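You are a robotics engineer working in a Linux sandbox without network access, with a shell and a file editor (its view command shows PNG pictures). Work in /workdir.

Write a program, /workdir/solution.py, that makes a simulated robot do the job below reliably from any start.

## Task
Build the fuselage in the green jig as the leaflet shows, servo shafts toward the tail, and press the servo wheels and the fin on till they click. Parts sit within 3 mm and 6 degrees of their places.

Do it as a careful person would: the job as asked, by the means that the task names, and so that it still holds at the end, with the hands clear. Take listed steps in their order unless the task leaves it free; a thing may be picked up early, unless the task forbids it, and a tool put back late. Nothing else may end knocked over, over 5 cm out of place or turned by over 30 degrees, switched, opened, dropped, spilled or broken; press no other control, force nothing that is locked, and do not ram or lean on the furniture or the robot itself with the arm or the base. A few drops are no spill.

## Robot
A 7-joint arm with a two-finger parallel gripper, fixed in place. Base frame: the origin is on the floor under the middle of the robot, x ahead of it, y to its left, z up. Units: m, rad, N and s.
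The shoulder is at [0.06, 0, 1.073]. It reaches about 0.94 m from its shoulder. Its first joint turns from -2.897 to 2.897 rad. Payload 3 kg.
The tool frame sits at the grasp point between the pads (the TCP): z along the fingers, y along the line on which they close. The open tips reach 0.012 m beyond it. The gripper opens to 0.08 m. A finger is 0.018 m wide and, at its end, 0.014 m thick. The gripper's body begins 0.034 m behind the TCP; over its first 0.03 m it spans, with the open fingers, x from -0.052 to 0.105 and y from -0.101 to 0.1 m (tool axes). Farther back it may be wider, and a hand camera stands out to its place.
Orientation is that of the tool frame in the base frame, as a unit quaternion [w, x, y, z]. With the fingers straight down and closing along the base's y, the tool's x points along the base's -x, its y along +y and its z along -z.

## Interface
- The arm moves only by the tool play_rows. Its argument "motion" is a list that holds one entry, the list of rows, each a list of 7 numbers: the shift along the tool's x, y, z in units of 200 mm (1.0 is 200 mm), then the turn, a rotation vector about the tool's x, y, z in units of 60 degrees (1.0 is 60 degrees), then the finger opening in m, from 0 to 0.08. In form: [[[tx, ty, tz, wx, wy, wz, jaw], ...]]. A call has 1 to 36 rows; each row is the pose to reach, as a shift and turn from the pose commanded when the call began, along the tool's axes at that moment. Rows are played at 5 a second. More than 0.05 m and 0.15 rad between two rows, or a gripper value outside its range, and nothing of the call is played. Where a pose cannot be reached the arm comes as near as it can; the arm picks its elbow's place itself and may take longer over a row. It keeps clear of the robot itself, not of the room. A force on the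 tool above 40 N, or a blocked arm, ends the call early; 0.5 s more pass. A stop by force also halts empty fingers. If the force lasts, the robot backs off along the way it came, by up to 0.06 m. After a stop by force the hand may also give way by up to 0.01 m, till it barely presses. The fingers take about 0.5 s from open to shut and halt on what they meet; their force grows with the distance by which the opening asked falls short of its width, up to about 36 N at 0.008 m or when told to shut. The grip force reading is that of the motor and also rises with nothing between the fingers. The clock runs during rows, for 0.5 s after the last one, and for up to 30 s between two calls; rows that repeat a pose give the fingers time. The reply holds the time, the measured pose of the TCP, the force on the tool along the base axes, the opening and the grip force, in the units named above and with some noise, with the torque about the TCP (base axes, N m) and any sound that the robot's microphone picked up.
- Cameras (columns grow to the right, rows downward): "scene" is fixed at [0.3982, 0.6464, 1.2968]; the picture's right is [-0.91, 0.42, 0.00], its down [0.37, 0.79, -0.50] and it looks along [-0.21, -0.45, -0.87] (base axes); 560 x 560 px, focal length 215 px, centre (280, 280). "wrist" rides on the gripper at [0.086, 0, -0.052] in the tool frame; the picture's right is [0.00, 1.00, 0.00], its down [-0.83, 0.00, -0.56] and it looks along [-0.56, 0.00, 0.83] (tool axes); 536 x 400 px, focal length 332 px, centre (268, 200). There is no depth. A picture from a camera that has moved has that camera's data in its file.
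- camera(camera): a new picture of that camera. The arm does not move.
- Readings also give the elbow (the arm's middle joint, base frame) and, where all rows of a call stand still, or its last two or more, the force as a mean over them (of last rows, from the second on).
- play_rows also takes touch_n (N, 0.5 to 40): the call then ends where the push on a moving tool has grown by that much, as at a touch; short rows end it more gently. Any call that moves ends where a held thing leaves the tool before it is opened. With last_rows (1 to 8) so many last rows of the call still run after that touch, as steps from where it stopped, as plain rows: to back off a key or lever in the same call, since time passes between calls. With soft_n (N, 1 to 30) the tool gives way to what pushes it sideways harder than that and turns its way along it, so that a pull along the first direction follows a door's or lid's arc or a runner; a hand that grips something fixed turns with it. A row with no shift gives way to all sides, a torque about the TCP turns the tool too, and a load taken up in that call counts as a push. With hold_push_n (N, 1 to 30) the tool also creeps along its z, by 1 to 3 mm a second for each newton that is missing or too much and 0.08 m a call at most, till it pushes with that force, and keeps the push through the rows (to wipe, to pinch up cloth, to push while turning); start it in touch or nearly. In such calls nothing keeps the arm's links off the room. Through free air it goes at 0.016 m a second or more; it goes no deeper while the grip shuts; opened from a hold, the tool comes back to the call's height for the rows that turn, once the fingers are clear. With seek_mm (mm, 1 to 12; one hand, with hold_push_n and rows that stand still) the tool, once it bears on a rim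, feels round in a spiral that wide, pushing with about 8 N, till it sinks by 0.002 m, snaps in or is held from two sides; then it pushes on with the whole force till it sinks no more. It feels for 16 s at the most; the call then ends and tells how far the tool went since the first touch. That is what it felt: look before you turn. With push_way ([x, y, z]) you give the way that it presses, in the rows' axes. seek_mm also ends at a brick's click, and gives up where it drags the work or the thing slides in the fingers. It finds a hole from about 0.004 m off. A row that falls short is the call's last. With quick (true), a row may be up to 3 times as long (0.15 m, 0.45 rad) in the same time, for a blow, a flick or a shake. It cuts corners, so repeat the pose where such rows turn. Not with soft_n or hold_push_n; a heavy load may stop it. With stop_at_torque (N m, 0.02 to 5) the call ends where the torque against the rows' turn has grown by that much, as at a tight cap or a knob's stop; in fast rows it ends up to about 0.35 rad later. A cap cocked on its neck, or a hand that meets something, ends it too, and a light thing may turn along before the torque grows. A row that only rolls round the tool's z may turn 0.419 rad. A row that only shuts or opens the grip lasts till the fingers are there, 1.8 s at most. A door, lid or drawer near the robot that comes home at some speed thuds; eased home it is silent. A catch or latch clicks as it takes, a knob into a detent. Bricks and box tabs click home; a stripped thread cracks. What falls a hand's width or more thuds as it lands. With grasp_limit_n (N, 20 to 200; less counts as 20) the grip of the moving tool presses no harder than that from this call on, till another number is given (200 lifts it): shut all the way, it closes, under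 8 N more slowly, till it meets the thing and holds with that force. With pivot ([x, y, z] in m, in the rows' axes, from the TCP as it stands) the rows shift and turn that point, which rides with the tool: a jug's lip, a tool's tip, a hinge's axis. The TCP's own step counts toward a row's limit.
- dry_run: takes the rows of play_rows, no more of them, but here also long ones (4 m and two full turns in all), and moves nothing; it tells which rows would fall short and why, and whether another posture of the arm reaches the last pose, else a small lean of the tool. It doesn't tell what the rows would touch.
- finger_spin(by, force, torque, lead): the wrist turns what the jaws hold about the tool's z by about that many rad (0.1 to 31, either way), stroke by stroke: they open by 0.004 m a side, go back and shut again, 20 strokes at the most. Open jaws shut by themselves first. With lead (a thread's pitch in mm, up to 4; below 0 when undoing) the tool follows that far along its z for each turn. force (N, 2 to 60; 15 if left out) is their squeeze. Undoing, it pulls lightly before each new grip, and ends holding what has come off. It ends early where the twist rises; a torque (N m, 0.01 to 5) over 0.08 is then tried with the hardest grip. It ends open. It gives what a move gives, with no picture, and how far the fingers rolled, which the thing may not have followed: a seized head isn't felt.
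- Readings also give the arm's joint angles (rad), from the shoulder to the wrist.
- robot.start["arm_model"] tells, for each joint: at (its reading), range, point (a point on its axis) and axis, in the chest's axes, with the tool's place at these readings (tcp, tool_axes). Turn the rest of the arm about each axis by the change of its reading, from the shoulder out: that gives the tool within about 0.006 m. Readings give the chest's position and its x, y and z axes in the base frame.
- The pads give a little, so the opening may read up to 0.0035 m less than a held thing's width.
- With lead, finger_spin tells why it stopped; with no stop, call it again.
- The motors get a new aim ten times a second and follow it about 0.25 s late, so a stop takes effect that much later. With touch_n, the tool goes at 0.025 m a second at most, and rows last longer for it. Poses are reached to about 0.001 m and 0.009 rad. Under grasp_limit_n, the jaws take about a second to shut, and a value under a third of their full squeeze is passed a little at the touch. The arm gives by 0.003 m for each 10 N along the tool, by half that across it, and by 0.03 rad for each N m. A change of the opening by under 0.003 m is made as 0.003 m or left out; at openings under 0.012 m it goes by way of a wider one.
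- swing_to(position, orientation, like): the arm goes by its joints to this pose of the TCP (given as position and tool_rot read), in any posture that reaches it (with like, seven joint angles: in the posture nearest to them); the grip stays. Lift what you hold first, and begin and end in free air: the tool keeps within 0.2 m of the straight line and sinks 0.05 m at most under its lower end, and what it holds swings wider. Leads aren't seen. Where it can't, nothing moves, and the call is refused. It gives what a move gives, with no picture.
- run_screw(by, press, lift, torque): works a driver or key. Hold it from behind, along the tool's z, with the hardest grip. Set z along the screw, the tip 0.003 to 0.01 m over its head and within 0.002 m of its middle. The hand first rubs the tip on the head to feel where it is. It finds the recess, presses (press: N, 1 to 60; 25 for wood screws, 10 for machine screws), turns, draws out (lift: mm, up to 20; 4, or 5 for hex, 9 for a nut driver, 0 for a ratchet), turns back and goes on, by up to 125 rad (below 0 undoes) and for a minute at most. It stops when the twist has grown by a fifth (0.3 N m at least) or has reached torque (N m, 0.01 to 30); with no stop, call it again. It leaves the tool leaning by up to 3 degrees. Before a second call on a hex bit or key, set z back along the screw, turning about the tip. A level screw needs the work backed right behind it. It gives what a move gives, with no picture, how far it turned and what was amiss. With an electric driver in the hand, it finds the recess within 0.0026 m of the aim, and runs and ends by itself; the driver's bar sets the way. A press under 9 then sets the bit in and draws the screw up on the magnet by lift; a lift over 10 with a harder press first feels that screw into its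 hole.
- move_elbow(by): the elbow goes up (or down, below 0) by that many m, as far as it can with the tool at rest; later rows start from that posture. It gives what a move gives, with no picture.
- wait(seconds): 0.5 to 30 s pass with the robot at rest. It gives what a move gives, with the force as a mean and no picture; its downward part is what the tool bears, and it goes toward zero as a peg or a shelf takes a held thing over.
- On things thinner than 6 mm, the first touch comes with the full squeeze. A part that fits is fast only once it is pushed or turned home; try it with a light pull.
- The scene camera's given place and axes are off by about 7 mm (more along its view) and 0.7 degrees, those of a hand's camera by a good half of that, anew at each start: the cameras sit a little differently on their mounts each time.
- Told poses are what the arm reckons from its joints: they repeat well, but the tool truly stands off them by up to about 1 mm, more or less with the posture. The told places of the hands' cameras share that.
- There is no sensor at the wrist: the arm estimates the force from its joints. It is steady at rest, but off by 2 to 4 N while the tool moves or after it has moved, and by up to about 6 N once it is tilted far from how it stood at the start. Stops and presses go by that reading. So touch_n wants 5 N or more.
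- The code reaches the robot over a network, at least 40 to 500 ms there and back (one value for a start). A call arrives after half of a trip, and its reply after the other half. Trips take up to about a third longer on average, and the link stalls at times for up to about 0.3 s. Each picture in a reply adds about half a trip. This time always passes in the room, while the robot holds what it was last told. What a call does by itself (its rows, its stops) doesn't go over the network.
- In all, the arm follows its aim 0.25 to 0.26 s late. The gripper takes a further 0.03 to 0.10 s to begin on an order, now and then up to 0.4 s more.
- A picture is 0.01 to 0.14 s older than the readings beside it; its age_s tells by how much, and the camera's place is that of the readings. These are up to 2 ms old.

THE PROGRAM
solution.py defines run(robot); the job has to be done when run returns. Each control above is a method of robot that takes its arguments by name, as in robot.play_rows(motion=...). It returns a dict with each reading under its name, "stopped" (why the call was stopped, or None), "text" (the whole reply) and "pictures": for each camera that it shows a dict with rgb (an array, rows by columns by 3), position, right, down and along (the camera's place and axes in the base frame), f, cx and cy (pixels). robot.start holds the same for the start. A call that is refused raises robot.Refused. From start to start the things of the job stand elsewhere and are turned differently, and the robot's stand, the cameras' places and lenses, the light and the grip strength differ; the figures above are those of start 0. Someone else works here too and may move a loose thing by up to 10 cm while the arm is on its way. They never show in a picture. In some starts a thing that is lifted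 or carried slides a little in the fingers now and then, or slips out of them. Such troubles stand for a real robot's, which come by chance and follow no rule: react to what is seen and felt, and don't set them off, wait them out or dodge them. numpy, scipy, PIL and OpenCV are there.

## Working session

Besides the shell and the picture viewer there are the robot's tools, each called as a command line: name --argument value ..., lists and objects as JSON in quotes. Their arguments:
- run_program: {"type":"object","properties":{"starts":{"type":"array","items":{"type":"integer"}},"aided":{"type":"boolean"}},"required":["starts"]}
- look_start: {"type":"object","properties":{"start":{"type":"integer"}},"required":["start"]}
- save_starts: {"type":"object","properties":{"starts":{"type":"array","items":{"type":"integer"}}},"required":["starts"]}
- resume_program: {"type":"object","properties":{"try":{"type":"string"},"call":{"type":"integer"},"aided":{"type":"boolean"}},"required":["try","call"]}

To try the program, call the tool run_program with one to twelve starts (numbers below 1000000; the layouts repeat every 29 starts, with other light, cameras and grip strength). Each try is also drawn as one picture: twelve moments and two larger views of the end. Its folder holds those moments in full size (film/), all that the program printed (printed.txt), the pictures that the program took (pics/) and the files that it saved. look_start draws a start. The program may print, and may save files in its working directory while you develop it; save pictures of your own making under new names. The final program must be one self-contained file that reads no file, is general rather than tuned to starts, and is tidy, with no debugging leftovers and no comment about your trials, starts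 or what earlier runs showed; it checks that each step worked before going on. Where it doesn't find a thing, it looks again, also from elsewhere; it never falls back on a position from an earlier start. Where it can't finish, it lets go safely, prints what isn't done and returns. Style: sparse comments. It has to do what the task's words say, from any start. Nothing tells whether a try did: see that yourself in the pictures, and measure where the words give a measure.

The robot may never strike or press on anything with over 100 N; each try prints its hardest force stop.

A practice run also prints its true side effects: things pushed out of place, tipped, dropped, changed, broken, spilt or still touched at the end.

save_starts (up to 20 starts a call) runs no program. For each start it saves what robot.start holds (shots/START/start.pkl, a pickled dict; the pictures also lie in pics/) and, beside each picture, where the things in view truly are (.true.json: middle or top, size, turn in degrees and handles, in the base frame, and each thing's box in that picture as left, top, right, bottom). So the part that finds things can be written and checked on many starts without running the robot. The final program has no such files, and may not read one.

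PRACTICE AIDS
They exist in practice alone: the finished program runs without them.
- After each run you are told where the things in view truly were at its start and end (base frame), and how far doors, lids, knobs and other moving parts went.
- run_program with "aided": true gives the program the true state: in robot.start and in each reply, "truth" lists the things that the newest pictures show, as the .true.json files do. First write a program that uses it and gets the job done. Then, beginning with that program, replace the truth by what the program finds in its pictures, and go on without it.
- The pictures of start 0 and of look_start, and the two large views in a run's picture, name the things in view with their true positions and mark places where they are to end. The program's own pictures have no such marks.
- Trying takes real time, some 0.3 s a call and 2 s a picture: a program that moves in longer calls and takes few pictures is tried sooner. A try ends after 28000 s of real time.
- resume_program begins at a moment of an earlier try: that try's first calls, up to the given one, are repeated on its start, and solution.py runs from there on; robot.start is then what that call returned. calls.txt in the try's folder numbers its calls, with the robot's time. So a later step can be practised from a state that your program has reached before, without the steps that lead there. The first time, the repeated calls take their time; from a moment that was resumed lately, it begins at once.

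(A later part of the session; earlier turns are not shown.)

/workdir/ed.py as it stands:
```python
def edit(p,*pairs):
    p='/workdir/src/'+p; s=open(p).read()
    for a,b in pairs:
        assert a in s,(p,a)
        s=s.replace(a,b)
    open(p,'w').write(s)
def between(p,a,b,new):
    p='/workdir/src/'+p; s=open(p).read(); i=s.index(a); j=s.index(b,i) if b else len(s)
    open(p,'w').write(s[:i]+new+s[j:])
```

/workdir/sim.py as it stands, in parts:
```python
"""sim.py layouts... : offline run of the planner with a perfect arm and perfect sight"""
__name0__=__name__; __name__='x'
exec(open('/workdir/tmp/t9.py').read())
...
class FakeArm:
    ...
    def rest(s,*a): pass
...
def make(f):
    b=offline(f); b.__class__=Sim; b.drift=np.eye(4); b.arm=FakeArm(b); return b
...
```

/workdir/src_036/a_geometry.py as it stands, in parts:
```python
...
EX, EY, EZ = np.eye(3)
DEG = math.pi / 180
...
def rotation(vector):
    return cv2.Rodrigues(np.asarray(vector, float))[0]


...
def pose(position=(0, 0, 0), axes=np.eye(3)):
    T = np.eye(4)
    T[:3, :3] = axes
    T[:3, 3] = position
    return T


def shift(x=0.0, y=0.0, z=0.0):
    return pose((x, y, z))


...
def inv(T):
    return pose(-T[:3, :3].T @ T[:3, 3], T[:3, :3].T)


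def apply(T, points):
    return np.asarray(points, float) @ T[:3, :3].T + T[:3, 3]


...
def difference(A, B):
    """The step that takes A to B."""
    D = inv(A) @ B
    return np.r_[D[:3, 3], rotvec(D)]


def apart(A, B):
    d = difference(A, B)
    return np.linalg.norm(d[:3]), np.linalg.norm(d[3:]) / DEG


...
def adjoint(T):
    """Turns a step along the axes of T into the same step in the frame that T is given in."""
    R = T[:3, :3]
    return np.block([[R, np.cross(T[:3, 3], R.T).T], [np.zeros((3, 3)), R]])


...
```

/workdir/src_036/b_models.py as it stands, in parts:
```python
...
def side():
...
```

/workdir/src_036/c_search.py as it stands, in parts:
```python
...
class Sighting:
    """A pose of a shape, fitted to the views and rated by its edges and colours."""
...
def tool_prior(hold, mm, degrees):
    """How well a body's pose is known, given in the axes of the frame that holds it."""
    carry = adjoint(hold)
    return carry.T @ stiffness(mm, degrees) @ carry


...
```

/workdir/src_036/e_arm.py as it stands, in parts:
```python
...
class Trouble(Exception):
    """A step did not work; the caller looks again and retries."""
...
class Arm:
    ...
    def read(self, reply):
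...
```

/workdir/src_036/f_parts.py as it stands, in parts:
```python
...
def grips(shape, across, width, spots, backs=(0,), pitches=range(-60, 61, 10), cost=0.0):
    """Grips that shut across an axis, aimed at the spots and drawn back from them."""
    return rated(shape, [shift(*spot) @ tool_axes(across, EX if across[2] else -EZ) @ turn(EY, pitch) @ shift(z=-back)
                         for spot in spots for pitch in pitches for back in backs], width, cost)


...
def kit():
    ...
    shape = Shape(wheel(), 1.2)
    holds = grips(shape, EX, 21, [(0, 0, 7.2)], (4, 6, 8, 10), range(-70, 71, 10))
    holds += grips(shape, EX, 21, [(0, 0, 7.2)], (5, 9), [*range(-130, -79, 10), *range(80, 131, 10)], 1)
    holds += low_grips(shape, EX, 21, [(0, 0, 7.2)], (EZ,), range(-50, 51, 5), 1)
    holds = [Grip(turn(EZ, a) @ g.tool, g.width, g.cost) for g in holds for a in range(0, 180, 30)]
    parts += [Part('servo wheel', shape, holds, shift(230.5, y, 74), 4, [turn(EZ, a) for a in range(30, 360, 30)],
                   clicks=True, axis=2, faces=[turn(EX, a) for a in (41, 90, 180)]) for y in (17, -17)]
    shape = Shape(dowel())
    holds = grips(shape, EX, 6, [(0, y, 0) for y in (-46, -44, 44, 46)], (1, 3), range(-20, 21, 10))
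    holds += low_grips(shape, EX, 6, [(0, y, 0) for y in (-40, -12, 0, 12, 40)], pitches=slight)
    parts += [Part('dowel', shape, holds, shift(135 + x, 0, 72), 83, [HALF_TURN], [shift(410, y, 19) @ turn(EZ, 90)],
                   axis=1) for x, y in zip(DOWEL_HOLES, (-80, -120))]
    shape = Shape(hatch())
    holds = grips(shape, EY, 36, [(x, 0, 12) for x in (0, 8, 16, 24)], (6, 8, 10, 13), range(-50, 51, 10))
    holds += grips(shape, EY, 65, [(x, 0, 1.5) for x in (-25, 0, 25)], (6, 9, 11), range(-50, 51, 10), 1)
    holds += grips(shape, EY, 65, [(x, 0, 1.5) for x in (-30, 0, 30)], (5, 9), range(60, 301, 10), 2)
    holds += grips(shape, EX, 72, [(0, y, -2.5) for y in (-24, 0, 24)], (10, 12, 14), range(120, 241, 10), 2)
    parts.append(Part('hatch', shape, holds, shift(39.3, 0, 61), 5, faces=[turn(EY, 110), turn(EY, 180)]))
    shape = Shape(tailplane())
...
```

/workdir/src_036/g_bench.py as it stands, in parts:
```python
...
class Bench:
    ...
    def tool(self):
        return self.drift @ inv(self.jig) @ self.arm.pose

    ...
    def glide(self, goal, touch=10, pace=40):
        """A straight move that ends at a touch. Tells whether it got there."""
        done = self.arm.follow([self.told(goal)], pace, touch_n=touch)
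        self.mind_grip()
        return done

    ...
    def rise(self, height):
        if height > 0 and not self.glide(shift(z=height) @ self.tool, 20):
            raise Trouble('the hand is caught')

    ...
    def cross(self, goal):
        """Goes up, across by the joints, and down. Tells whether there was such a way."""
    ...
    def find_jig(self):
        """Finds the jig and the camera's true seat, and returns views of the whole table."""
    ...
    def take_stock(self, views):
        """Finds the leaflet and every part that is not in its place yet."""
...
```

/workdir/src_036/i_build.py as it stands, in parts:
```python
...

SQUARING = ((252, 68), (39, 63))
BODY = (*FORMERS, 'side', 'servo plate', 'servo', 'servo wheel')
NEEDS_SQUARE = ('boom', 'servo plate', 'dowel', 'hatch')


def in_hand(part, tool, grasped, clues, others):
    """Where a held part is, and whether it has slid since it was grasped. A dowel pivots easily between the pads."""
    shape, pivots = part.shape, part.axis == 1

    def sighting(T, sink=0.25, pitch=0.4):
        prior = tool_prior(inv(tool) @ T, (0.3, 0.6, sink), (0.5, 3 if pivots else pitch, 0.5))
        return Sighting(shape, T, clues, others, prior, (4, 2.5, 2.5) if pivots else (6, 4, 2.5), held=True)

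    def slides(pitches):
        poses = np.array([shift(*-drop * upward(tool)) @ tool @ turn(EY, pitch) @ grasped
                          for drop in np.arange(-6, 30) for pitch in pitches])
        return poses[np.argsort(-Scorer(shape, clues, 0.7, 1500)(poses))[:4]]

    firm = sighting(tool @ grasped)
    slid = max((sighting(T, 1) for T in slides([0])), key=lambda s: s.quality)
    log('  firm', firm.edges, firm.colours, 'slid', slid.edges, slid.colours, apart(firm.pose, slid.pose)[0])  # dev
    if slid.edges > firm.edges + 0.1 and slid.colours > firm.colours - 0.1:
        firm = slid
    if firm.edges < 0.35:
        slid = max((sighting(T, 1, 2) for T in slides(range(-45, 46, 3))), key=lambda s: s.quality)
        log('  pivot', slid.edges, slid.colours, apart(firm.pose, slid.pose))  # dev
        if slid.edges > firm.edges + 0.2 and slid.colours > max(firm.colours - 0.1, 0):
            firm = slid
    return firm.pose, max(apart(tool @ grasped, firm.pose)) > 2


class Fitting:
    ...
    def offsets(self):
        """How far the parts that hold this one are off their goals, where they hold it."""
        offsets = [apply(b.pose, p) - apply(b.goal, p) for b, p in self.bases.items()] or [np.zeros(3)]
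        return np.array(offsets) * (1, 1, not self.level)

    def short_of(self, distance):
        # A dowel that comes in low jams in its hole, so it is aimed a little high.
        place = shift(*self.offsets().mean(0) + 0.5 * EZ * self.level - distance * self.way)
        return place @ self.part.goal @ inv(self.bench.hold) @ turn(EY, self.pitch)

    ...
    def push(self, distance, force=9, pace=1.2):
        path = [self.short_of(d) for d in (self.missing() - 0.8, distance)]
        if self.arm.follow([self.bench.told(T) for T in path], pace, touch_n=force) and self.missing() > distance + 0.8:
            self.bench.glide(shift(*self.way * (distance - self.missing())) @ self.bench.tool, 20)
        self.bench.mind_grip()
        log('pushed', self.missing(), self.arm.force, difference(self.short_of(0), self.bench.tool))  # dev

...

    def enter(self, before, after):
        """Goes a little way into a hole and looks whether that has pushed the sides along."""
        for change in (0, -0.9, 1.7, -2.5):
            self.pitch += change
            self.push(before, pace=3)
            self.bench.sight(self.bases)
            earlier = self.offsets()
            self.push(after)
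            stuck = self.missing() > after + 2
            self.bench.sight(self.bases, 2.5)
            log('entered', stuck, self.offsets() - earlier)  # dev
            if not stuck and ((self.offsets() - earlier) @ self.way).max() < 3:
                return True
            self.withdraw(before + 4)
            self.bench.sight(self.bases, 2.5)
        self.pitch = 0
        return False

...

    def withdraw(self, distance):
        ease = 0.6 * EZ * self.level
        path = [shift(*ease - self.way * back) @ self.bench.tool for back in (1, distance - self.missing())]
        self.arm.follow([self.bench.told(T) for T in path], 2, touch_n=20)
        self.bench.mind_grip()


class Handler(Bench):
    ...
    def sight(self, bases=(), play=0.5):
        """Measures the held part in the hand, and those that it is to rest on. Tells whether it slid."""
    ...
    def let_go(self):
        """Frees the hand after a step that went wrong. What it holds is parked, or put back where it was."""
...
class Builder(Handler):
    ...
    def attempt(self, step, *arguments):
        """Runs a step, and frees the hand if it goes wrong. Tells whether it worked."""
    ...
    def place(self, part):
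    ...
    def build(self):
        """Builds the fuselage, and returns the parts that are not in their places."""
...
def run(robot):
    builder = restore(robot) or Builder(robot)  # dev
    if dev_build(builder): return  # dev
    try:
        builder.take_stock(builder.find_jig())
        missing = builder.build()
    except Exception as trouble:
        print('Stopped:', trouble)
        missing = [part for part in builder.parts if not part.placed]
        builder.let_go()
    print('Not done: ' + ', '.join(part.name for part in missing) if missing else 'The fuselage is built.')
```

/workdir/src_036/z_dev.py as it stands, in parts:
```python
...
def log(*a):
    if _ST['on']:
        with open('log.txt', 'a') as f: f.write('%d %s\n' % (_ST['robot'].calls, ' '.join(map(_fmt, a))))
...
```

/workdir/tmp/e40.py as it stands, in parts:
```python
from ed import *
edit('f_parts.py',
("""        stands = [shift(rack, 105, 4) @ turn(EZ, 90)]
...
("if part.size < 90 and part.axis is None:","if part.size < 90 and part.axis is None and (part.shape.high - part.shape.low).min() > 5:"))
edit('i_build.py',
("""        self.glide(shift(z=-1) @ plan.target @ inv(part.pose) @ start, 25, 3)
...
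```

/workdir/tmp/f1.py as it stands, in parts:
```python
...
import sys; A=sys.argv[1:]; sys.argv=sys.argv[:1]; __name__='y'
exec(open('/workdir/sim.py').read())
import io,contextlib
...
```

```bash
cd /workdir && cat > tmp/e41.py <<'EOF'
from ed import *
between('i_build.py','def in_hand(','    def slides(pitches)','''def in_hand(part, tool, grasped, clues, others):
    """Where a held part is, and whether it has slid since it was grasped."""
    shape, rod = part.shape, part.axis == 1

    def sighting(T, sink=0.1 if rod else 0.25, pitch=0.05 if rod else 0.4):
        prior = tool_prior(inv(tool) @ T, (0.3, 0.6, sink), (0.5, pitch, 0.5))
        return Sighting(shape, T, clues, others, prior, (4, 2.5, 2.5) if rod else (6, 4, 2.5), held=True)

''')
edit('i_build.py',
("""    slid = max((sighting(T, 1) for T in slides([0])), key=lambda s: s.quality)
""","""    if rod:
        # A dowel pivots easily between the pads, but only a large change in its slant shows for certain.
        slid = sighting(tool @ grasped, 0.25, 3)
        log('  slant', difference(firm.pose, slid.pose), firm.edges, slid.edges)  # dev
        firm = slid if apart(firm.pose, slid.pose)[1] > 3.2 else firm
    slid = max((sighting(T, 1) for T in slides([0])), key=lambda s: s.quality)
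"""))
between('i_build.py','    def enter(self','    def withdraw(','''    def set_slant(self):
        """Sinks the hand with the dowel's tip on top of the near side. That pivots the dowel to a known slant."""
        bench = self.bench
        over, before = self.short_of(70), self.short_of(86)
        if not (bench.glide(shift(z=21) @ before) and bench.glide(shift(z=21) @ over, 7, 4)):
            raise Trouble('the dowel met something')
        bench.glide(shift(z=7.5) @ over, 12, 2)
        self.arm.rest()
        dowel = bench.tool @ bench.hold
        pivot = apply(dowel, -41 * self.way)
        lift = math.atan2(DOWEL_ON_SIDE - pivot[2], abs(pivot[1]) - 32.5) - math.asin(dowel[2, :3] @ self.way)
        log('slant', lift / DEG, self.arm.force)  # dev
        pivoted = pose(pivot, rotation(lift * np.cross(self.way, EZ))) @ shift(*-pivot) @ dowel
        bench.hold = bench.grasped = inv(bench.tool) @ pivoted
        bench.rise(3)
        bench.glide(shift(*-22 * self.way) @ bench.tool, 10, 5)
        bench.glide(self.short_of(88), 10, 4)

    def enter(self, before, after, changes=(0,)):
        """Goes a little way into a hole and looks whether that has pushed the sides along."""
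        for change in changes:
            self.pitch += change
            self.push(before, pace=3)
            self.bench.sight(self.bases)
            earlier = self.offsets()
            self.push(after)
            stuck = self.missing() > after + 2
            pivoted = self.bench.sight(self.bases, 2.5) and after > 50
            log('entered', stuck, pivoted, self.offsets() - earlier)  # dev
            if not (stuck or pivoted) and ((self.offsets() - earlier) @ self.way).max() < 3:
                return True
            self.withdraw(before + 4)
            self.bench.sight(self.bases, 2.5)
        self.pitch = 0
        return False

    def thread(self):
        self.set_slant()
        if not (self.enter(87, 68) and self.enter(23, 10, (0, -0.9, 1.7, -2.5))):
            return False
        self.push(self.offsets().mean(0) @ self.way)
        return self.missing() < 3

''')
edit('i_build.py',
("SQUARING = ((252, 68), (39, 63))\n","SQUARING = ((252, 68), (39, 63))\nDOWEL_ON_SIDE = 85\n"),
("""    try:
        builder.take_stock(builder.find_jig())
        missing = builder.build()
    except Exception as trouble:
        print('Stopped:', trouble)
        missing = [part for part in builder.parts if not part.placed]
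        builder.let_go()
""","""    try:
        builder.take_stock(builder.find_jig())
        missing = builder.build()
    except Exception as trouble:
        print('Stopped:', trouble)
        missing = [part for part in builder.parts if not part.placed]
        builder.let_go()
    builder.attempt(builder.rise, 200 - builder.tool[2, 3])
"""))
EOF
PYTHONPATH=. python3 tmp/e41.py && python3 build.py && grep -n "dev_build\|builder = " build.py; sed -n 1,40p src/i_build.py
```

```text
2849 lines
8:        s=s.replace('builder = restore(robot) or Builder(robot)  # dev','builder = Builder(robot)')


# ---------------------------------------------------------------- building

SQUARING = ((252, 68), (39, 63))
DOWEL_ON_SIDE = 85
BODY = (*FORMERS, 'side', 'servo plate', 'servo', 'servo wheel')
NEEDS_SQUARE = ('boom', 'servo plate', 'dowel', 'hatch')


def in_hand(part, tool, grasped, clues, others):
    """Where a held part is, and whether it has slid since it was grasped."""
    shape, rod = part.shape, part.axis == 1

    def sighting(T, sink=0.1 if rod else 0.25, pitch=0.05 if rod else 0.4):
        prior = tool_prior(inv(tool) @ T, (0.3, 0.6, sink), (0.5, pitch, 0.5))
        return Sighting(shape, T, clues, others, prior, (4, 2.5, 2.5) if rod else (6, 4, 2.5), held=True)

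    def slides(pitches):
        poses = np.array([shift(*-drop * upward(tool)) @ tool @ turn(EY, pitch) @ grasped
                          for drop in np.arange(-6, 30) for pitch in pitches])
        return poses[np.argsort(-Scorer(shape, clues, 0.7, 1500)(poses))[:4]]

    firm = sighting(tool @ grasped)
    if rod:
        # A dowel pivots easily between the pads, but only a large change in its slant shows for certain.
        slid = sighting(tool @ grasped, 0.25, 3)
        log('  slant', difference(firm.pose, slid.pose), firm.edges, slid.edges)  # dev
        firm = slid if apart(firm.pose, slid.pose)[1] > 3.2 else firm
    slid = max((sighting(T, 1) for T in slides([0])), key=lambda s: s.quality)
    log('  firm', firm.edges, firm.colours, 'slid', slid.edges, slid.colours, apart(firm.pose, slid.pose)[0])  # dev
    if slid.edges > firm.edges + 0.1 and slid.colours > firm.colours - 0.1:
        firm = slid
    if firm.edges < 0.35:
        slid = max((sighting(T, 1, 2) for T in slides(range(-45, 46, 3))), key=lambda s: s.quality)
        log('  pivot', slid.edges, slid.colours, apart(firm.pose, slid.pose))  # dev
        if slid.edges > firm.edges + 0.2 and slid.colours > max(firm.colours - 0.1, 0):
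            firm = slid
    return firm.pose, max(apart(tool @ grasped, firm.pose)) > 2
```

```bash
cd /workdir && cat > tmp/e42.py <<'EOF'
from ed import *
between('i_build.py','def in_hand(','    def slides(pitches)','''def in_hand(part, tool, grasped, clues, others):
    """Where a held part is, and whether it has slid since it was grasped. A dowel pivots easily between the pads."""
    shape, pivots = part.shape, part.axis == 1

    def sighting(T, sink=0.25, pitch=3 if pivots else 0.4):
        prior = tool_prior(inv(tool) @ T, (0.3, 0.6, sink), (0.5, pitch, 0.5))
        return Sighting(shape, T, clues, others, prior, (4, 2.5, 2.5) if pivots else (6, 4, 2.5), held=True)

''')
between('i_build.py','    if rod:\n','    slid = max((sighting(T, 1) for','')
edit('i_build.py',
("""    return firm.pose, max(apart(tool @ grasped, firm.pose)) > 2
""","""    if pivots: log('  slant', adjoint(grasped) @ difference(tool @ grasped, firm.pose))  # dev
    if pivots and (np.array(apart(tool @ grasped, firm.pose)) < (2.7, 3.2)).all():
        # Its slant shows only in its width, so a small change in that is not believed.
        return sighting(tool @ grasped, 0.1, 0.05).pose, False
    return firm.pose, max(apart(tool @ grasped, firm.pose)) > 2
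"""),
("0.5 * EZ * self.level - distance","0.4 * EZ * self.level - distance"),
("""        bench = self.bench
        over, before = self.short_of(70), self.short_of(86)
        if not (bench.glide(shift(z=21) @ before) and bench.glide(shift(z=21) @ over, 7, 4)):
""","""        bench, over = self.bench, self.short_of(70)
        bench.rise(21)
        if not bench.glide(shift(z=21) @ over, 7, 4):
"""),
("        bench.glide(self.short_of(88), 10, 4)\n","        bench.glide(self.short_of(90), 10, 4)\n"),
("self.enter(87, 68)","self.enter(88, 68)"))
edit('f_parts.py',("shift(135 + x, 0, 72), 83,","shift(135 + x, 0, 72), 87,"))
EOF
PYTHONPATH=. python3 tmp/e42.py && python3 build.py && cat > tmp/d3.py <<'EOF'
__name0__='x'
src=open('/workdir/sim.py').read().replace("__name0__=__name__;","")
exec(src)
def log(*a):
    if a[0] in('slant','plan','TROUBLE'): print(' '.join(map(_fmt,a)))
b=make('lay/3.pkl')
for p in b.parts[:14]: p.pose,p.placed=p.goal,True
g=b.glide
def glide(T,*a,**k):
    r=g(T,*a,**k)
    if b.held:
        D=b.tool@b.hold; print('  tool',ypr(b.tool),'ends',apply(D,[(0,-50,0),(0,50,0)]).round(1).tolist())
    return r
b.glide=glide
b.place(b.parts[14])
EOF
OMP_NUM_THREADS=1 python3 tmp/d3.py
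```

```text
2848 linesTraceback (most recent call last):
  File "/workdir/tmp/d3.py", line 3, in <module>
    exec(src)
    ~~~~^^^^^
  File "<string>", line 2
    __name__='x'
IndentationError: unexpected indent
```

```bash
cd /workdir && sed -i 's/replace("__name0__=__name__;","")/replace("__name0__=__name__; ","")/' tmp/d3.py && OMP_NUM_THREADS=1 python3 tmp/d3.py
```

```text
plan dowel (107.0 0.0 72.0|0.0 0.0 0.0) (0.0 -46.0 3.0|90.0 0.0 180.0) 6 20.00 20.00 False None 1.63 1.92
  tool (364.0 -80.7 48.1 | 0.1 0.2 180.0) ends [[360.0, -80.8, 45.1], [460.0, -80.6, 44.7]]
  tool (107.0 -142.0 75.4 | 90.0 0.0 180.0) ends [[107.0, -146.0, 72.4], [107.0, -46.0, 72.4]]
  tool (107.0 -135.0 75.4 | 90.0 0.0 -180.0) ends [[107.0, -139.0, 72.4], [107.0, -39.0, 72.4]]
  tool (107.0 -135.0 96.4 | 90.0 0.0 180.0) ends [[107.0, -139.0, 93.4], [107.0, -39.0, 93.4]]
  tool (107.0 -116.0 96.4 | 90.0 0.0 -180.0) ends [[107.0, -120.0, 93.4], [107.0, -20.0, 93.4]]
  tool (107.0 -116.0 82.9 | 90.0 0.0 -180.0) ends [[107.0, -120.0, 79.9], [107.0, -20.0, 79.9]]
slant 3.72 [0.0, 0.0, 0.0]
  tool (107.0 -116.0 85.9 | 90.0 0.0 180.0) ends [[107.0, -120.0, 82.3], [107.0, -20.2, 88.8]]
  tool (107.0 -138.0 85.9 | 90.0 0.0 180.0) ends [[107.0, -142.0, 82.3], [107.0, -42.2, 88.8]]
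  tool (107.0 -135.8 75.7 | 90.0 3.7 180.0) ends [[107.0, -140.0, 72.4], [107.0, -40.0, 72.4]]
```

```bash
cd /workdir && cat > tmp/e43.py <<'EOF'
from ed import *
edit('f_parts.py',("""    holds = grips(shape, EX, 6, [(0, y, 0) for y in (-46, -44, 44, 46)], (1, 3), range(-20, 21, 10))
""","""    ends = [(0, y, 0) for y in (-46, -44, 44, 46)]
    holds = grips(shape, EX, 6, ends, (1, 3), (-20, -10, 10, 20)) + grips(shape, EX, 6, ends, (1, 3), (0,), 0.6)
"""))
EOF
PYTHONPATH=. python3 tmp/e43.py && python3 build.py && OMP_NUM_THREADS=1 python3 tmp/d3.py | head -3
rm -rf src_037; cp -r src src_037
```

```text
2849 lines
plan dowel (107.0 0.0 72.0|0.0 0.0 0.0) (0.0 46.5 3.0|-90.0 -10.0 180.0) 6 20.00 28.00 False None 1.62 2.02
  tool (363.4 -80.7 48.0 | 0.1 -9.8 180.0) ends [[460.0, -80.6, 44.7], [360.0, -80.8, 45.1]]
  tool (107.0 142.5 75.4 | -90.0 -10.0 180.0) ends [[107.0, 46.0, 72.4], [107.0, 146.0, 72.4]]
```

run_program --starts '[203,204,205,206,207,208,209,210,212,214,216,218]'

```text
start 203: the program ran to its end; ended at 2230 s after 1231 calls; force stops 0; side effects: none; picture: runs/037_start203/film.png
truly, at the start (base frame, m): forked former middle [0.221, 0.783, 0.781], turned 45.0 degrees; firewall middle [0.301, 0.704, 0.772], turned 45.0 degrees; low former middle [0.38, 0.624, 0.768], turned 45.0 degrees; window former middle [0.459, 0.545, 0.781], turned 45.0 degrees; nose hatch middle [0.719, 0.49, 0.754], turned 98.0 degrees; wing dowel middle [0.362, 0.323, 0.759], turned 45.0 degrees; wing dowel middle [0.391, 0.351, 0.759], turned 45.0 degrees; fuselage side middle [0.1, 0.475, 0.779], turned -45.0 degrees; fuselage side middle [0.132, 0.507, 0.779], turned -45.0 degrees; tail boom middle [0.15, 0.644, 0.77], turned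 -52.0 degrees; tailplane middle [0.317, 0.277, 0.754], turned 45.0 degrees; micro servo middle [0.595, 0.43, 0.756], turned -158.0 degrees; micro servo middle [0.467, 0.083, 0.756], turned -54.0 degrees; small battery middle [0.393, 0.163, 0.751], turned 133.0 degrees; receiver middle [0.506, 0.473, 0.761], turned -62.0 degrees; servo plate middle [0.575, 0.316, 0.753], turned 58.0 degrees
truly, at the end (base frame, m): forked former middle [0.285, 0.571, 0.782], turned 135.0 degrees; firewall middle [0.157, 0.699, 0.773], turned -45.0 degrees; low former middle [0.348, 0.507, 0.769], turned 135.0 degrees; window former middle [0.22, 0.636, 0.782], turned 135.0 degrees; nose hatch middle [0.187, 0.671, 0.809], turned -45.0 degrees; wing dowel middle [0.273, 0.584, 0.812], turned -45.0 degrees; wing dowel middle [0.232, 0.622, 0.812], turned 135.0 degrees; fuselage side middle [0.275, 0.625, 0.789], turned -45.0 degrees; fuselage side middle [0.231, 0.581, 0.789], turned -45.0 degrees; tail boom middle [0.391, 0.465, 0.79], turned -45.0 degrees; tailplane middle [0.486, 0.369, 0.793], turned -45.0 degrees; micro servo middle [0.328, 0.551, 0.802], turned -45.0 degrees; micro servo middle [0.304, 0.527, 0.802], turned -45.0 degrees; small battery middle [0.19, 0.666, 0.775], turned 135.0 degrees; receiver middle [0.253, 0.602, 0.78], turned -45.0 degrees; servo plate middle [0.316, 0.539, 0.8], turned 135.0 degrees
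truly, parts that move: vice jaw slides from 0 (shut) to 80 (open) mm: 0 at the start, 0 to 0 on the way, 0 at the end; vice handle turns from 0 (shut) to 7200 (open) degrees: 0 at the start, 0 to 0 on the way, 0 at the end
Setback: no free way for the arm
RESULT []

start 204: the program ran to its end; ended at 2068 s after 1157 calls; force stops 0; side effects: none; picture: runs/037_start204/film.png
truly, at the start (base frame, m): forked former middle [0.292, 0.641, 0.781], turned 45.0 degrees; firewall middle [0.371, 0.562, 0.772], turned 45.0 degrees; low former middle [0.45, 0.483, 0.768], turned 45.0 degrees; window former middle [0.53, 0.404, 0.781], turned 45.0 degrees; nose hatch middle [0.77, 0.432, 0.754], turned -78.0 degrees; wing dowel middle [0.433, 0.181, 0.759], turned 45.0 degrees; wing dowel middle [0.461, 0.21, 0.759], turned 45.0 degrees; fuselage side middle [0.171, 0.334, 0.779], turned -45.0 degrees; fuselage side middle [0.203, 0.366, 0.779], turned -45.0 degrees; tail boom middle [0.229, 0.503, 0.771], turned 112.0 degrees; tailplane middle [0.387, 0.136, 0.754], turned 45.0 degrees; micro servo middle [0.479, 0.06, 0.759], turned -62.0 degrees; micro servo middle [0.509, 0.144, 0.756], turned -127.0 degrees; small battery middle [0.601, 0.155, 0.76], turned 27.0 degrees; receiver middle [0.681, 0.093, 0.765], turned -129.0 degrees; servo plate middle [0.413, 0.111, 0.757], turned -123.0 degrees
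truly, at the end (base frame, m): forked former middle [0.355, 0.429, 0.782], turned 135.0 degrees; firewall middle [0.228, 0.556, 0.773], turned 135.0 degrees; low former middle [0.419, 0.366, 0.769], turned 135.0 degrees; window former middle [0.292, 0.493, 0.782], turned -45.0 degrees; nose hatch middle [0.257, 0.528, 0.809], turned -45.0 degrees; wing dowel middle [0.344, 0.442, 0.812], turned 135.0 degrees; wing dowel middle [0.303, 0.48, 0.812], turned -45.0 degrees; fuselage side middle [0.301, 0.439, 0.789], turned -45.0 degrees; fuselage side middle [0.345, 0.483, 0.789], turned -45.0 degrees; tail boom middle [0.461, 0.324, 0.79], turned -45.0 degrees; tailplane middle [0.557, 0.228, 0.793], turned -45.0 degrees; micro servo middle [0.374, 0.384, 0.802], turned -45.0 degrees; micro servo middle [0.398, 0.409, 0.802], turned -45.0 degrees; receiver middle [0.324, 0.461, 0.78], turned 135.0 degrees; servo plate middle [0.387, 0.396, 0.801], turned -45.0 degrees; servo wheel middle [0.402, 0.405, 0.819], turned -80.0 degrees
Setback: the receiver has moved
Setback: the hatch slipped out of the fingers
RESULT []

start 205: the program ran to its end; ended at 2019 s after 1154 calls; force stops 0; side effects: none; picture: runs/037_start205/film.png
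truly, at the start (base frame, m): forked former middle [0.362, 0.641, 0.781], turned 45.0 degrees; firewall middle [0.442, 0.562, 0.772], turned 45.0 degrees; low former middle [0.521, 0.483, 0.768], turned 45.0 degrees; window former middle [0.6, 0.404, 0.781], turned 45.0 degrees; nose hatch middle [0.724, 0.32, 0.754], turned 129.0 degrees; wing dowel middle [0.504, 0.182, 0.759], turned 45.0 degrees; wing dowel middle [0.532, 0.21, 0.759], turned 45.0 degrees; fuselage side middle [0.243, 0.332, 0.779], turned -45.0 degrees; fuselage side middle [0.294, 0.376, 0.777], turned -42.0 degrees; tail boom middle [0.558, 0.529, 0.754], turned -39.0 degrees; tailplane middle [0.458, 0.136, 0.754], turned 45.0 degrees; micro servo middle [0.428, 0.264, 0.756], turned 65.0 degrees; micro servo middle [0.712, 0.24, 0.756], turned 137.0 degrees; small battery middle [0.711, 0.11, 0.76], turned -52.0 degrees; receiver middle [0.833, 0.404, 0.761], turned -90.0 degrees; servo plate middle [0.501, 0.088, 0.757], turned -23.0 degrees
truly, at the end (base frame, m): forked former middle [0.425, 0.43, 0.782], turned 135.0 degrees; firewall middle [0.298, 0.557, 0.773], turned 135.0 degrees; low former middle [0.489, 0.366, 0.769], turned -45.0 degrees; window former middle [0.361, 0.494, 0.782], turned -45.0 degrees; nose hatch middle [0.327, 0.528, 0.809], turned -45.0 degrees; wing dowel middle [0.414, 0.442, 0.812], turned 135.0 degrees; wing dowel middle [0.373, 0.481, 0.812], turned -45.0 degrees; fuselage side middle [0.372, 0.44, 0.789], turned -45.0 degrees; fuselage side middle [0.416, 0.484, 0.789], turned -45.0 degrees; tail boom middle [0.531, 0.324, 0.79], turned -45.0 degrees; tailplane middle [0.627, 0.228, 0.793], turned -45.0 degrees; micro servo middle [0.469,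 0.41, 0.802], turned -45.0 degrees; micro servo middle [0.445, 0.386, 0.802], turned -45.0 degrees; small battery middle [0.331, 0.525, 0.775], turned 135.0 degrees; receiver middle [0.395, 0.462, 0.78], turned 135.0 degrees; servo plate middle [0.457, 0.398, 0.8], turned 135.0 degrees
RESULT []

start 206: the program ran to its end; ended at 2129 s after 1233 calls; force stops 0; side effects: none; picture: runs/037_start206/film.png
truly, at the start (base frame, m): forked former middle [0.221, 0.712, 0.781], turned 45.0 degrees; firewall middle [0.3, 0.633, 0.772], turned 45.0 degrees; low former middle [0.379, 0.554, 0.768], turned 45.0 degrees; window former middle [0.459, 0.475, 0.781], turned 45.0 degrees; nose hatch middle [0.575, 0.434, 0.754], turned -59.0 degrees; wing dowel middle [0.362, 0.252, 0.759], turned 45.0 degrees; wing dowel middle [0.391, 0.281, 0.759], turned 45.0 degrees; fuselage side middle [0.1, 0.405, 0.779], turned -45.0 degrees; fuselage side middle [0.141, 0.438, 0.779], turned -40.0 degrees; tail boom middle [0.254, 0.48, 0.771], turned -36.0 degrees; tailplane middle [0.319, 0.18, 0.754], turned 41.0 degrees; micro servo middle [0.478, -0.018, 0.756], turned 57.0 degrees; micro servo middle [0.523, 0.232, 0.76], turned 2.0 degrees; small battery middle [0.442, 0.025, 0.756], turned 131.0 degrees; receiver middle [0.538, 0.34, 0.761], turned 41.0 degrees; servo plate middle [0.612, 0.19, 0.753], turned -64.0 degrees
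truly, at the end (base frame, m): forked former middle [0.285, 0.5, 0.782], turned 135.0 degrees; firewall middle [0.157, 0.627, 0.773], turned -45.0 degrees; low former middle [0.348, 0.436, 0.769], turned 135.0 degrees; window former middle [0.221, 0.563, 0.782], turned -45.0 degrees; nose hatch middle [0.186, 0.599, 0.809], turned -45.0 degrees; wing dowel middle [0.273, 0.512, 0.812], turned 135.0 degrees; wing dowel middle [0.232, 0.55, 0.812], turned -45.0 degrees; fuselage side middle [0.231, 0.51, 0.789], turned -45.0 degrees; fuselage side middle [0.275, 0.553, 0.789], turned -45.0 degrees; tail boom middle [0.39, 0.394, 0.79], turned -45.0 degrees; tailplane middle [0.486, 0.299, 0.793], turned -45.0 degrees; micro servo middle [0.304, 0.455, 0.802], turned -45.0 degrees; micro servo middle [0.328, 0.479, 0.802], turned -45.0 degrees; small battery middle [0.189, 0.596, 0.775], turned 135.0 degrees; receiver middle [0.253, 0.532, 0.78], turned -45.0 degrees; servo plate middle [0.316, 0.467, 0.801], turned -45.0 degrees
truly, parts that move: vice jaw slides from 0 (shut) to 80 (open) mm: 0 at the start, 0 to 0 on the way, 0 at the end; vice handle turns from 0 (shut) to 7200 (open) degrees: 0 at the start, 0 to 0 on the way, 0 at the end
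Setback: the hand is caught
RESULT []

start 207: the program ran to its end; ended at 2340 s after 1369 calls; force stops 0; side effects: none; picture: runs/037_start207/film.png
truly, at the start (base frame, m): forked former middle [0.256, 0.677, 0.781], turned 45.0 degrees; firewall middle [0.336, 0.598, 0.772], turned 45.0 degrees; low former middle [0.415, 0.518, 0.768], turned 45.0 degrees; window former middle [0.494, 0.439, 0.781], turned 45.0 degrees; nose hatch middle [0.786, 0.353, 0.754], turned -59.0 degrees; fuselage side middle [0.145, 0.381, 0.777], turned -45.0 degrees; fuselage side middle [0.167, 0.401, 0.779], turned -45.0 degrees; tail boom middle [0.205, 0.441, 0.772], turned -45.0 degrees; tailplane middle [0.352, 0.171, 0.754], turned 45.0 degrees; micro servo middle [0.657, 0.234, 0.76], turned 150.0 degrees; micro servo middle [0.673, 0.179, 0.76], turned -110.0 degrees; small battery middle [0.545, 0.163, 0.76], turned 128.0 degrees; receiver middle [0.644, 0.334, 0.761], turned -24.0 degrees; servo plate middle [0.345, 0.167, 0.757], turned -66.0 degrees; servo wheel middle [0.601, 0.114, 0.748], turned -28.0 degrees; servo wheel middle [0.543, 0.075, 0.748], turned -29.0 degrees
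truly, at the end (base frame, m): forked former middle [0.32, 0.465, 0.782], turned -45.0 degrees; firewall middle [0.193, 0.592, 0.773], turned -45.0 degrees; low former middle [0.383, 0.401, 0.769], turned 135.0 degrees; window former middle [0.256, 0.528, 0.782], turned 135.0 degrees; nose hatch middle [0.221, 0.564, 0.809], turned -45.0 degrees; wing dowel middle [0.308, 0.477, 0.812], turned 135.0 degrees; wing dowel middle [0.267, 0.516, 0.812], turned -45.0 degrees; fuselage side middle [0.266, 0.475, 0.789], turned -45.0 degrees; fuselage side middle [0.31, 0.519, 0.789], turned -45.0 degrees; tail boom middle [0.425, 0.359, 0.79], turned -45.0 degrees; tailplane middle [0.521, 0.264, 0.793], turned -45.0 degrees; micro servo middle [0.363, 0.444, 0.802], turned -45.0 degrees; micro servo middle [0.339, 0.42, 0.802], turned -45.0 degrees; small battery middle [0.225, 0.56, 0.775], turned 135.0 degrees; receiver middle [0.288, 0.497, 0.78], turned 135.0 degrees; servo plate middle [0.351, 0.432, 0.8], turned -45.0 degrees
truly, parts that move: vice jaw slides from 0 (shut) to 80 (open) mm: 0 at the start, 0 to 0 on the way, 0 at the end
Setback: the receiver slipped out of the fingers
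Setback: the side slipped out of the fingers
Setback: the servo slipped out of the fingers
Setback: the servo slipped out of the fingers
RESULT []

start 208: the program ran to its end; ended at 1962 s after 1205 calls; force stops 0; side effects: none; picture: runs/037_start208/film.png
truly, at the start (base frame, m): forked former middle [0.292, 0.712, 0.781], turned 45.0 degrees; firewall middle [0.371, 0.633, 0.772], turned 45.0 degrees; low former middle [0.45, 0.554, 0.768], turned 45.0 degrees; window former middle [0.529, 0.475, 0.781], turned 45.0 degrees; nose hatch middle [0.662, 0.446, 0.754], turned 61.0 degrees; wing dowel middle [0.433, 0.252, 0.759], turned 45.0 degrees; wing dowel middle [0.461, 0.281, 0.759], turned 45.0 degrees; fuselage side middle [0.187, 0.363, 0.776], turned -42.0 degrees; fuselage side middle [0.176, 0.455, 0.777], turned -33.0 degrees; tail boom middle [0.24, 0.477, 0.772], turned -45.0 degrees; tailplane middle [0.396, 0.19, 0.754], turned 45.0 degrees; micro servo middle [0.413, 0.357, 0.756], turned -41.0 degrees; small battery middle [0.781, 0.503, 0.756], turned 142.0 degrees; receiver middle [0.683, 0.274, 0.765], turned -165.0 degrees; servo plate middle [0.625, 0.201, 0.753], turned 32.0 degrees; servo wheel middle [0.544, 0.092, 0.748], turned -46.0 degrees
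truly, at the end (base frame, m): forked former middle [0.356, 0.5, 0.782], turned -45.0 degrees; firewall middle [0.228, 0.628, 0.773], turned -45.0 degrees; low former middle [0.419, 0.437, 0.769], turned 135.0 degrees; window former middle [0.292, 0.564, 0.782], turned -45.0 degrees; nose hatch middle [0.257, 0.6, 0.809], turned -45.0 degrees; wing dowel middle [0.344, 0.514, 0.812], turned 135.0 degrees; wing dowel middle [0.304, 0.552, 0.812], turned -45.0 degrees; fuselage side middle [0.346, 0.554, 0.789], turned -45.0 degrees; fuselage side middle [0.302, 0.51, 0.789], turned -45.0 degrees; tail boom middle [0.461, 0.394, 0.79], turned -45.0 degrees; tailplane middle [0.556, 0.299, 0.793], turned -45.0 degrees; micro servo middle [0.375, 0.456, 0.802], turned -45.0 degrees; micro servo middle [0.399, 0.48, 0.802], turned -45.0 degrees; small battery middle [0.261, 0.595, 0.775], turned -45.0 degrees; receiver middle [0.323, 0.532, 0.78], turned 135.0 degrees; servo plate middle [0.387, 0.468, 0.801], turned -45.0 degrees
truly, parts that move: vice jaw slides from 0 (shut) to 80 (open) mm: 0 at the start, 0 to 0 on the way, 0 at the end; vice handle turns from 0 (shut) to 7200 (open) degrees: 0 at the start, 0 to 0 on the way, 0 at the end
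Setback: the battery slipped out of the fingers
Setback: the servo plate slipped out of the fingers
RESULT []

start 209: the program ran to its end; ended at 1827 s after 1090 calls; force stops 0; side effects: none; picture: runs/037_start209/film.png
truly, at the start (base frame, m): forked former middle [0.221, 0.712, 0.781], turned 45.0 degrees; firewall middle [0.301, 0.633, 0.772], turned 45.0 degrees; low former middle [0.38, 0.554, 0.768], turned 45.0 degrees; window former middle [0.459, 0.474, 0.781], turned 45.0 degrees; nose hatch middle [0.755, 0.367, 0.754], turned 179.0 degrees; wing dowel middle [0.362, 0.252, 0.759], turned 45.0 degrees; wing dowel middle [0.391, 0.28, 0.759], turned 45.0 degrees; fuselage side middle [0.1, 0.404, 0.779], turned -45.0 degrees; fuselage side middle [0.132, 0.436, 0.779], turned -45.0 degrees; tail boom middle [0.17, 0.477, 0.772], turned -45.0 degrees; tailplane middle [0.293, 0.197, 0.754], turned 45.0 degrees; micro servo middle [0.472, 0.403, 0.756], turned -136.0 degrees; micro servo middle [0.629, 0.201, 0.76], turned 141.0 degrees; small battery middle [0.394, 0.069, 0.756], turned -62.0 degrees; receiver middle [0.522, 0.035, 0.763], turned -81.0 degrees; servo plate middle [0.525, 0.214, 0.745], turned -40.0 degrees
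truly, at the end (base frame, m): forked former middle [0.285, 0.5, 0.782], turned -45.0 degrees; firewall middle [0.157, 0.627, 0.773], turned 135.0 degrees; low former middle [0.348, 0.436, 0.769], turned 135.0 degrees; window former middle [0.221, 0.563, 0.782], turned 135.0 degrees; nose hatch middle [0.186, 0.599, 0.809], turned -45.0 degrees; wing dowel middle [0.273, 0.512, 0.812], turned 135.0 degrees; wing dowel middle [0.233, 0.552, 0.812], turned -45.0 degrees; fuselage side middle [0.23, 0.509, 0.789], turned -45.0 degrees; fuselage side middle [0.275, 0.554, 0.789], turned -45.0 degrees; tail boom middle [0.39, 0.394, 0.79], turned -45.0 degrees; tailplane middle [0.486, 0.298, 0.793], turned -46.0 degrees; micro servo middle [0.305, 0.458, 0.802], turned -45.0 degrees; micro servo middle [0.329, 0.481, 0.802], turned -45.0 degrees; small battery middle [0.19, 0.596, 0.775], turned 135.0 degrees; receiver middle [0.253, 0.532, 0.78], turned 135.0 degrees; servo plate middle [0.317, 0.469, 0.801], turned 135.0 degrees
truly, parts that move: vice jaw slides from 0 (shut) to 80 (open) mm: 0 at the start, 0 to 0 on the way, 0 at the end; vice handle turns from 0 (shut) to 7200 (open) degrees: 0 at the start, 0 to 0 on the way, 0 at the end
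RESULT []

start 210: the program ran to its end; ended at 2705 s after 1289 calls; force stops 4, the hardest at 41 N; side effects: none; picture: runs/037_start210/film.png
truly, at the start (base frame, m): forked former middle [0.292, 0.641, 0.781], turned 45.0 degrees; firewall middle [0.371, 0.562, 0.772], turned 45.0 degrees; low former middle [0.45, 0.483, 0.768], turned 45.0 degrees; window former middle [0.53, 0.404, 0.781], turned 45.0 degrees; nose hatch middle [0.624, 0.341, 0.754], turned -45.0 degrees; wing dowel middle [0.433, 0.181, 0.759], turned 45.0 degrees; wing dowel middle [0.461, 0.21, 0.759], turned 45.0 degrees; fuselage side middle [0.171, 0.334, 0.779], turned -45.0 degrees; fuselage side middle [0.203, 0.366, 0.779], turned -45.0 degrees; tail boom middle [0.225, 0.502, 0.77], turned -60.0 degrees; tailplane middle [0.388, 0.106, 0.754], turned 43.0 degrees; micro servo middle [0.502, 0.137, 0.756], turned -129.0 degrees; micro servo middle [0.469, -0.012, 0.756], turned -103.0 degrees; small battery middle [0.653, 0.06, 0.76], turned -159.0 degrees; receiver middle [0.819, 0.383, 0.761], turned -40.0 degrees; servo plate middle [0.569, 0.221, 0.757], turned 129.0 degrees
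truly, at the end (base frame, m): forked former middle [0.356, 0.43, 0.782], turned -45.0 degrees; firewall middle [0.228, 0.557, 0.773], turned -45.0 degrees; low former middle [0.419, 0.366, 0.769], turned 135.0 degrees; window former middle [0.292, 0.493, 0.782], turned -45.0 degrees; nose hatch middle [0.257, 0.528, 0.809], turned -45.0 degrees; wing dowel middle [0.344, 0.442, 0.812], turned 135.0 degrees; wing dowel middle [0.303, 0.48, 0.812], turned -45.0 degrees; fuselage side middle [0.302, 0.439, 0.789], turned -45.0 degrees; fuselage side middle [0.346, 0.483, 0.789], turned -45.0 degrees; tail boom middle [0.461, 0.324, 0.79], turned -45.0 degrees; tailplane middle [0.556, 0.228, 0.793], turned -46.0 degrees; micro servo middle [0.399, 0.409, 0.802], turned -45.0 degrees; micro servo middle [0.374, 0.385, 0.802], turned -45.0 degrees; receiver middle [0.324, 0.461, 0.78], turned 134.0 degrees; servo plate middle [0.387, 0.397, 0.8], turned 135.0 degrees; servo wheel middle [0.403, 0.405, 0.819], turned -67.0 degrees
Setback: the battery has moved
Setback: the receiver has moved
RESULT []

start 212: the program ran to its end; ended at 1884 s after 1194 calls; force stops 0; side effects: none; picture: runs/037_start212/film.png
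truly, at the start (base frame, m): forked former middle [0.61, 0.397, 0.781], turned 0.0 degrees; firewall middle [0.61, 0.285, 0.772], turned 0.0 degrees; low former middle [0.61, 0.173, 0.768], turned 0.0 degrees; window former middle [0.61, 0.061, 0.781], turned 0.0 degrees; nose hatch middle [0.728, -0.183, 0.754], turned 147.0 degrees; wing dowel middle [0.385, -0.028, 0.759], turned 0.0 degrees; wing dowel middle [0.425, -0.028, 0.759], turned 0.0 degrees; fuselage side middle [0.279, 0.238, 0.773], turned -86.0 degrees; fuselage side middle [0.329, 0.297, 0.777], turned -86.0 degrees; tail boom middle [0.663, 0.342, 0.754], turned -99.0 degrees; tailplane middle [0.32, -0.028, 0.754], turned 0.0 degrees; micro servo middle [0.293, -0.218, 0.756], turned -172.0 degrees; micro servo middle [0.281, -0.26, 0.756], turned 34.0 degrees; small battery middle [0.44, -0.143, 0.759], turned 110.0 degrees; receiver middle [0.491, -0.22, 0.765], turned 65.0 degrees; servo plate middle [0.304, -0.095, 0.757], turned 144.0 degrees
truly, at the end (base frame, m): forked former middle [0.505, 0.202, 0.782], turned 90.0 degrees; firewall middle [0.505, 0.382, 0.773], turned 90.0 degrees; low former middle [0.505, 0.112, 0.769], turned -90.0 degrees; window former middle [0.505, 0.292, 0.782], turned 90.0 degrees; nose hatch middle [0.506, 0.342, 0.809], turned -90.0 degrees; wing dowel middle [0.506, 0.219, 0.812], turned 90.0 degrees; wing dowel middle [0.505, 0.275, 0.812], turned -90.0 degrees; fuselage side middle [0.536, 0.247, 0.789], turned -90.0 degrees; fuselage side middle [0.474, 0.247, 0.789], turned -90.0 degrees; tail boom middle [0.505, 0.052, 0.79], turned -90.0 degrees; tailplane middle [0.505, -0.083, 0.793], turned -90.0 degrees; micro servo middle [0.521,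 0.157, 0.802], turned -90.0 degrees; micro servo middle [0.487, 0.157, 0.802], turned -90.0 degrees; small battery middle [0.506, 0.337, 0.775], turned 90.0 degrees; receiver middle [0.506, 0.247, 0.78], turned 90.0 degrees; servo plate middle [0.504, 0.157, 0.801], turned -90.0 degrees
truly, parts that move: vice jaw slides from 0 (shut) to 80 (open) mm: 0 at the start, 0 to 0 on the way, 0 at the end
Setback: the servo wheel has moved
RESULT []

start 214: the program ran to its end; ended at 2282 s after 1199 calls; force stops 1, the hardest at 40 N; side effects: none; picture: runs/037_start214/film.png
truly, at the start (base frame, m): forked former middle [0.221, 0.783, 0.781], turned 45.0 degrees; firewall middle [0.3, 0.704, 0.772], turned 45.0 degrees; low former middle [0.379, 0.625, 0.768], turned 45.0 degrees; window former middle [0.459, 0.545, 0.781], turned 45.0 degrees; nose hatch middle [0.714, 0.574, 0.754], turned 4.0 degrees; wing dowel middle [0.362, 0.323, 0.759], turned 45.0 degrees; wing dowel middle [0.391, 0.351, 0.759], turned 45.0 degrees; fuselage side middle [0.1, 0.475, 0.779], turned -45.0 degrees; fuselage side middle [0.132, 0.507, 0.779], turned -45.0 degrees; tail boom middle [0.171, 0.624, 0.77], turned 127.0 degrees; tailplane middle [0.296, 0.28, 0.754], turned 41.0 degrees; micro servo middle [0.536, 0.583, 0.756], turned 173.0 degrees; micro servo middle [0.437, 0.119, 0.756], turned -88.0 degrees; small battery middle [0.497, 0.308, 0.756], turned -142.0 degrees; receiver middle [0.421, 0.256, 0.748], turned 80.0 degrees; servo plate middle [0.627, 0.287, 0.755], turned -80.0 degrees
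truly, at the end (base frame, m): forked former middle [0.285, 0.571, 0.782], turned 135.0 degrees; firewall middle [0.157, 0.698, 0.773], turned 135.0 degrees; low former middle [0.348, 0.507, 0.769], turned 135.0 degrees; window former middle [0.221, 0.634, 0.782], turned 135.0 degrees; nose hatch middle [0.186, 0.67, 0.809], turned -45.0 degrees; wing dowel middle [0.274, 0.584, 0.812], turned -45.0 degrees; wing dowel middle [0.233, 0.623, 0.812], turned -45.0 degrees; fuselage side middle [0.231, 0.581, 0.789], turned -45.0 degrees; fuselage side middle [0.275, 0.625, 0.789], turned -45.0 degrees; tail boom middle [0.39, 0.465, 0.79], turned -45.0 degrees; tailplane middle [0.486, 0.369, 0.793], turned -45.0 degrees; micro servo middle [0.329, 0.552, 0.802], turned -45.0 degrees; micro servo middle [0.305, 0.528, 0.802], turned -45.0 degrees; small battery middle [0.19, 0.666, 0.775], turned 135.0 degrees; receiver middle [0.253, 0.603, 0.78], turned 135.0 degrees; servo plate middle [0.317, 0.539, 0.801], turned -45.0 degrees
truly, parts that move: vice jaw slides from 0 (shut) to 80 (open) mm: 0 at the start, 0 to 0 on the way, 0 at the end; vice handle turns from 0 (shut) to 7200 (open) degrees: 0 at the start, 0 to 0 on the way, 0 at the end
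RESULT []

start 216: the program ran to its end; ended at 1982 s after 1168 calls; force stops 0; side effects: none; picture: runs/037_start216/film.png
truly, at the start (base frame, m): forked former middle [0.66, 0.297, 0.781], turned 0.0 degrees; firewall middle [0.66, 0.185, 0.772], turned 0.0 degrees; low former middle [0.66, 0.073, 0.768], turned 0.0 degrees; window former middle [0.66, -0.039, 0.781], turned 0.0 degrees; nose hatch middle [0.734, -0.188, 0.754], turned -59.0 degrees; wing dowel middle [0.435, -0.128, 0.759], turned 0.0 degrees; wing dowel middle [0.475, -0.128, 0.759], turned 0.0 degrees; fuselage side middle [0.357, 0.165, 0.779], turned -90.0 degrees; fuselage side middle [0.394, 0.164, 0.779], turned -95.0 degrees; tail boom middle [0.524, 0.26, 0.771], turned 75.0 degrees; tailplane middle [0.365, -0.111, 0.754], turned 1.0 degrees; micro servo middle [0.352, -0.263, 0.756], turned 30.0 degrees; micro servo middle [0.436, -0.213, 0.756], turned 171.0 degrees; small battery middle [0.699, -0.039, 0.756], turned 71.0 degrees; receiver middle [0.457, -0.399, 0.761], turned -108.0 degrees; servo plate middle [0.584, -0.26, 0.745], turned 4.0 degrees
truly, at the end (base frame, m): forked former middle [0.555, 0.102, 0.782], turned -90.0 degrees; firewall middle [0.555, 0.282, 0.773], turned -90.0 degrees; low former middle [0.555, 0.013, 0.769], turned 90.0 degrees; window former middle [0.555, 0.192, 0.782], turned -90.0 degrees; nose hatch middle [0.554, 0.242, 0.809], turned -90.0 degrees; wing dowel middle [0.555, 0.119, 0.812], turned 90.0 degrees; wing dowel middle [0.554, 0.175, 0.812], turned -90.0 degrees; fuselage side middle [0.586, 0.147, 0.789], turned -90.0 degrees; fuselage side middle [0.523, 0.147, 0.789], turned -90.0 degrees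; tail boom middle [0.555, -0.046, 0.79], turned -90.0 degrees; tailplane middle [0.555, -0.181, 0.793], turned -90.0 degrees; micro servo middle [0.536, 0.058, 0.802], turned -90.0 degrees; micro servo middle [0.57, 0.058, 0.802], turned -90.0 degrees; small battery middle [0.555, 0.237, 0.775], turned 90.0 degrees; receiver middle [0.556, 0.147, 0.78], turned 90.0 degrees; servo plate middle [0.554, 0.058, 0.801], turned 90.0 degrees
Setback: the hand is caught
Setback: the side met something on its way
Setback: the servo slipped out of the fingers
RESULT []

start 218: the program ran to its end; ended at 3252 s after 1803 calls; force stops 0; side effects: servo wheel on the floor; picture: runs/037_start218/film.png
truly, at the start (base frame, m): forked former middle [0.292, 0.641, 0.781], turned 45.0 degrees; firewall middle [0.371, 0.562, 0.772], turned 45.0 degrees; low former middle [0.45, 0.483, 0.768], turned 45.0 degrees; window former middle [0.529, 0.404, 0.781], turned 45.0 degrees; nose hatch middle [0.699, 0.366, 0.754], turned -131.0 degrees; wing dowel middle [0.433, 0.182, 0.759], turned 45.0 degrees; wing dowel middle [0.461, 0.21, 0.759], turned 45.0 degrees; fuselage side middle [0.118, 0.414, 0.777], turned -47.0 degrees; fuselage side middle [0.246, 0.357, 0.777], turned -44.0 degrees; tail boom middle [0.173, 0.517, 0.754], turned 136.0 degrees; tailplane middle [0.395, 0.125, 0.754], turned 41.0 degrees; micro servo middle [0.493, 0.124, 0.756], turned 40.0 degrees; micro servo middle [0.67, 0.037, 0.756], turned -160.0 degrees; small battery middle [0.707, 0.132, 0.76], turned -147.0 degrees; receiver middle [0.608, 0.323, 0.761], turned 24.0 degrees; servo plate middle [0.855, 0.318, 0.741], turned 163.0 degrees
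truly, at the end (base frame, m): forked former middle [0.356, 0.429, 0.782], turned 135.0 degrees; firewall middle [0.228, 0.556, 0.773], turned -45.0 degrees; low former middle [0.419, 0.366, 0.769], turned 135.0 degrees; window former middle [0.292, 0.493, 0.782], turned -45.0 degrees; nose hatch middle [0.699, 0.367, 0.754], turned -131.0 degrees; wing dowel middle [0.433, 0.182, 0.759], turned 45.0 degrees; wing dowel middle [0.461, 0.21, 0.759], turned 45.0 degrees; fuselage side middle [0.302, 0.439, 0.789], turned -45.0 degrees; fuselage side middle [0.346, 0.483, 0.789], turned -45.0 degrees; tail boom middle [0.462, 0.323, 0.79], turned -45.0 degrees; tailplane middle [0.395, 0.125, 0.754], turned 41.0 degrees; servo plate middle [0.388, 0.398, 0.801], turned -45.0 degrees; tail fin middle [0.737, 0.211, 0.785], turned -45.0 degrees; fuselage leaflet middle [0.556, 0.613, 0.873], turned -56.0 degrees
Setback: the servo plate slipped out of the fingers
Setback: the servo wheel slipped out of the fingers
Setback: the servo wheel was not found
Setback: the servo wheel was not found
Setback: the servo wheel was not found
Setback: the servo wheel was not found
Setback: the servo wheel was not found
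Setback: the servo wheel was not found
RESULT ['servo wheel', 'dowel', 'dowel', 'hatch', 'tailplane', 'fin']
```

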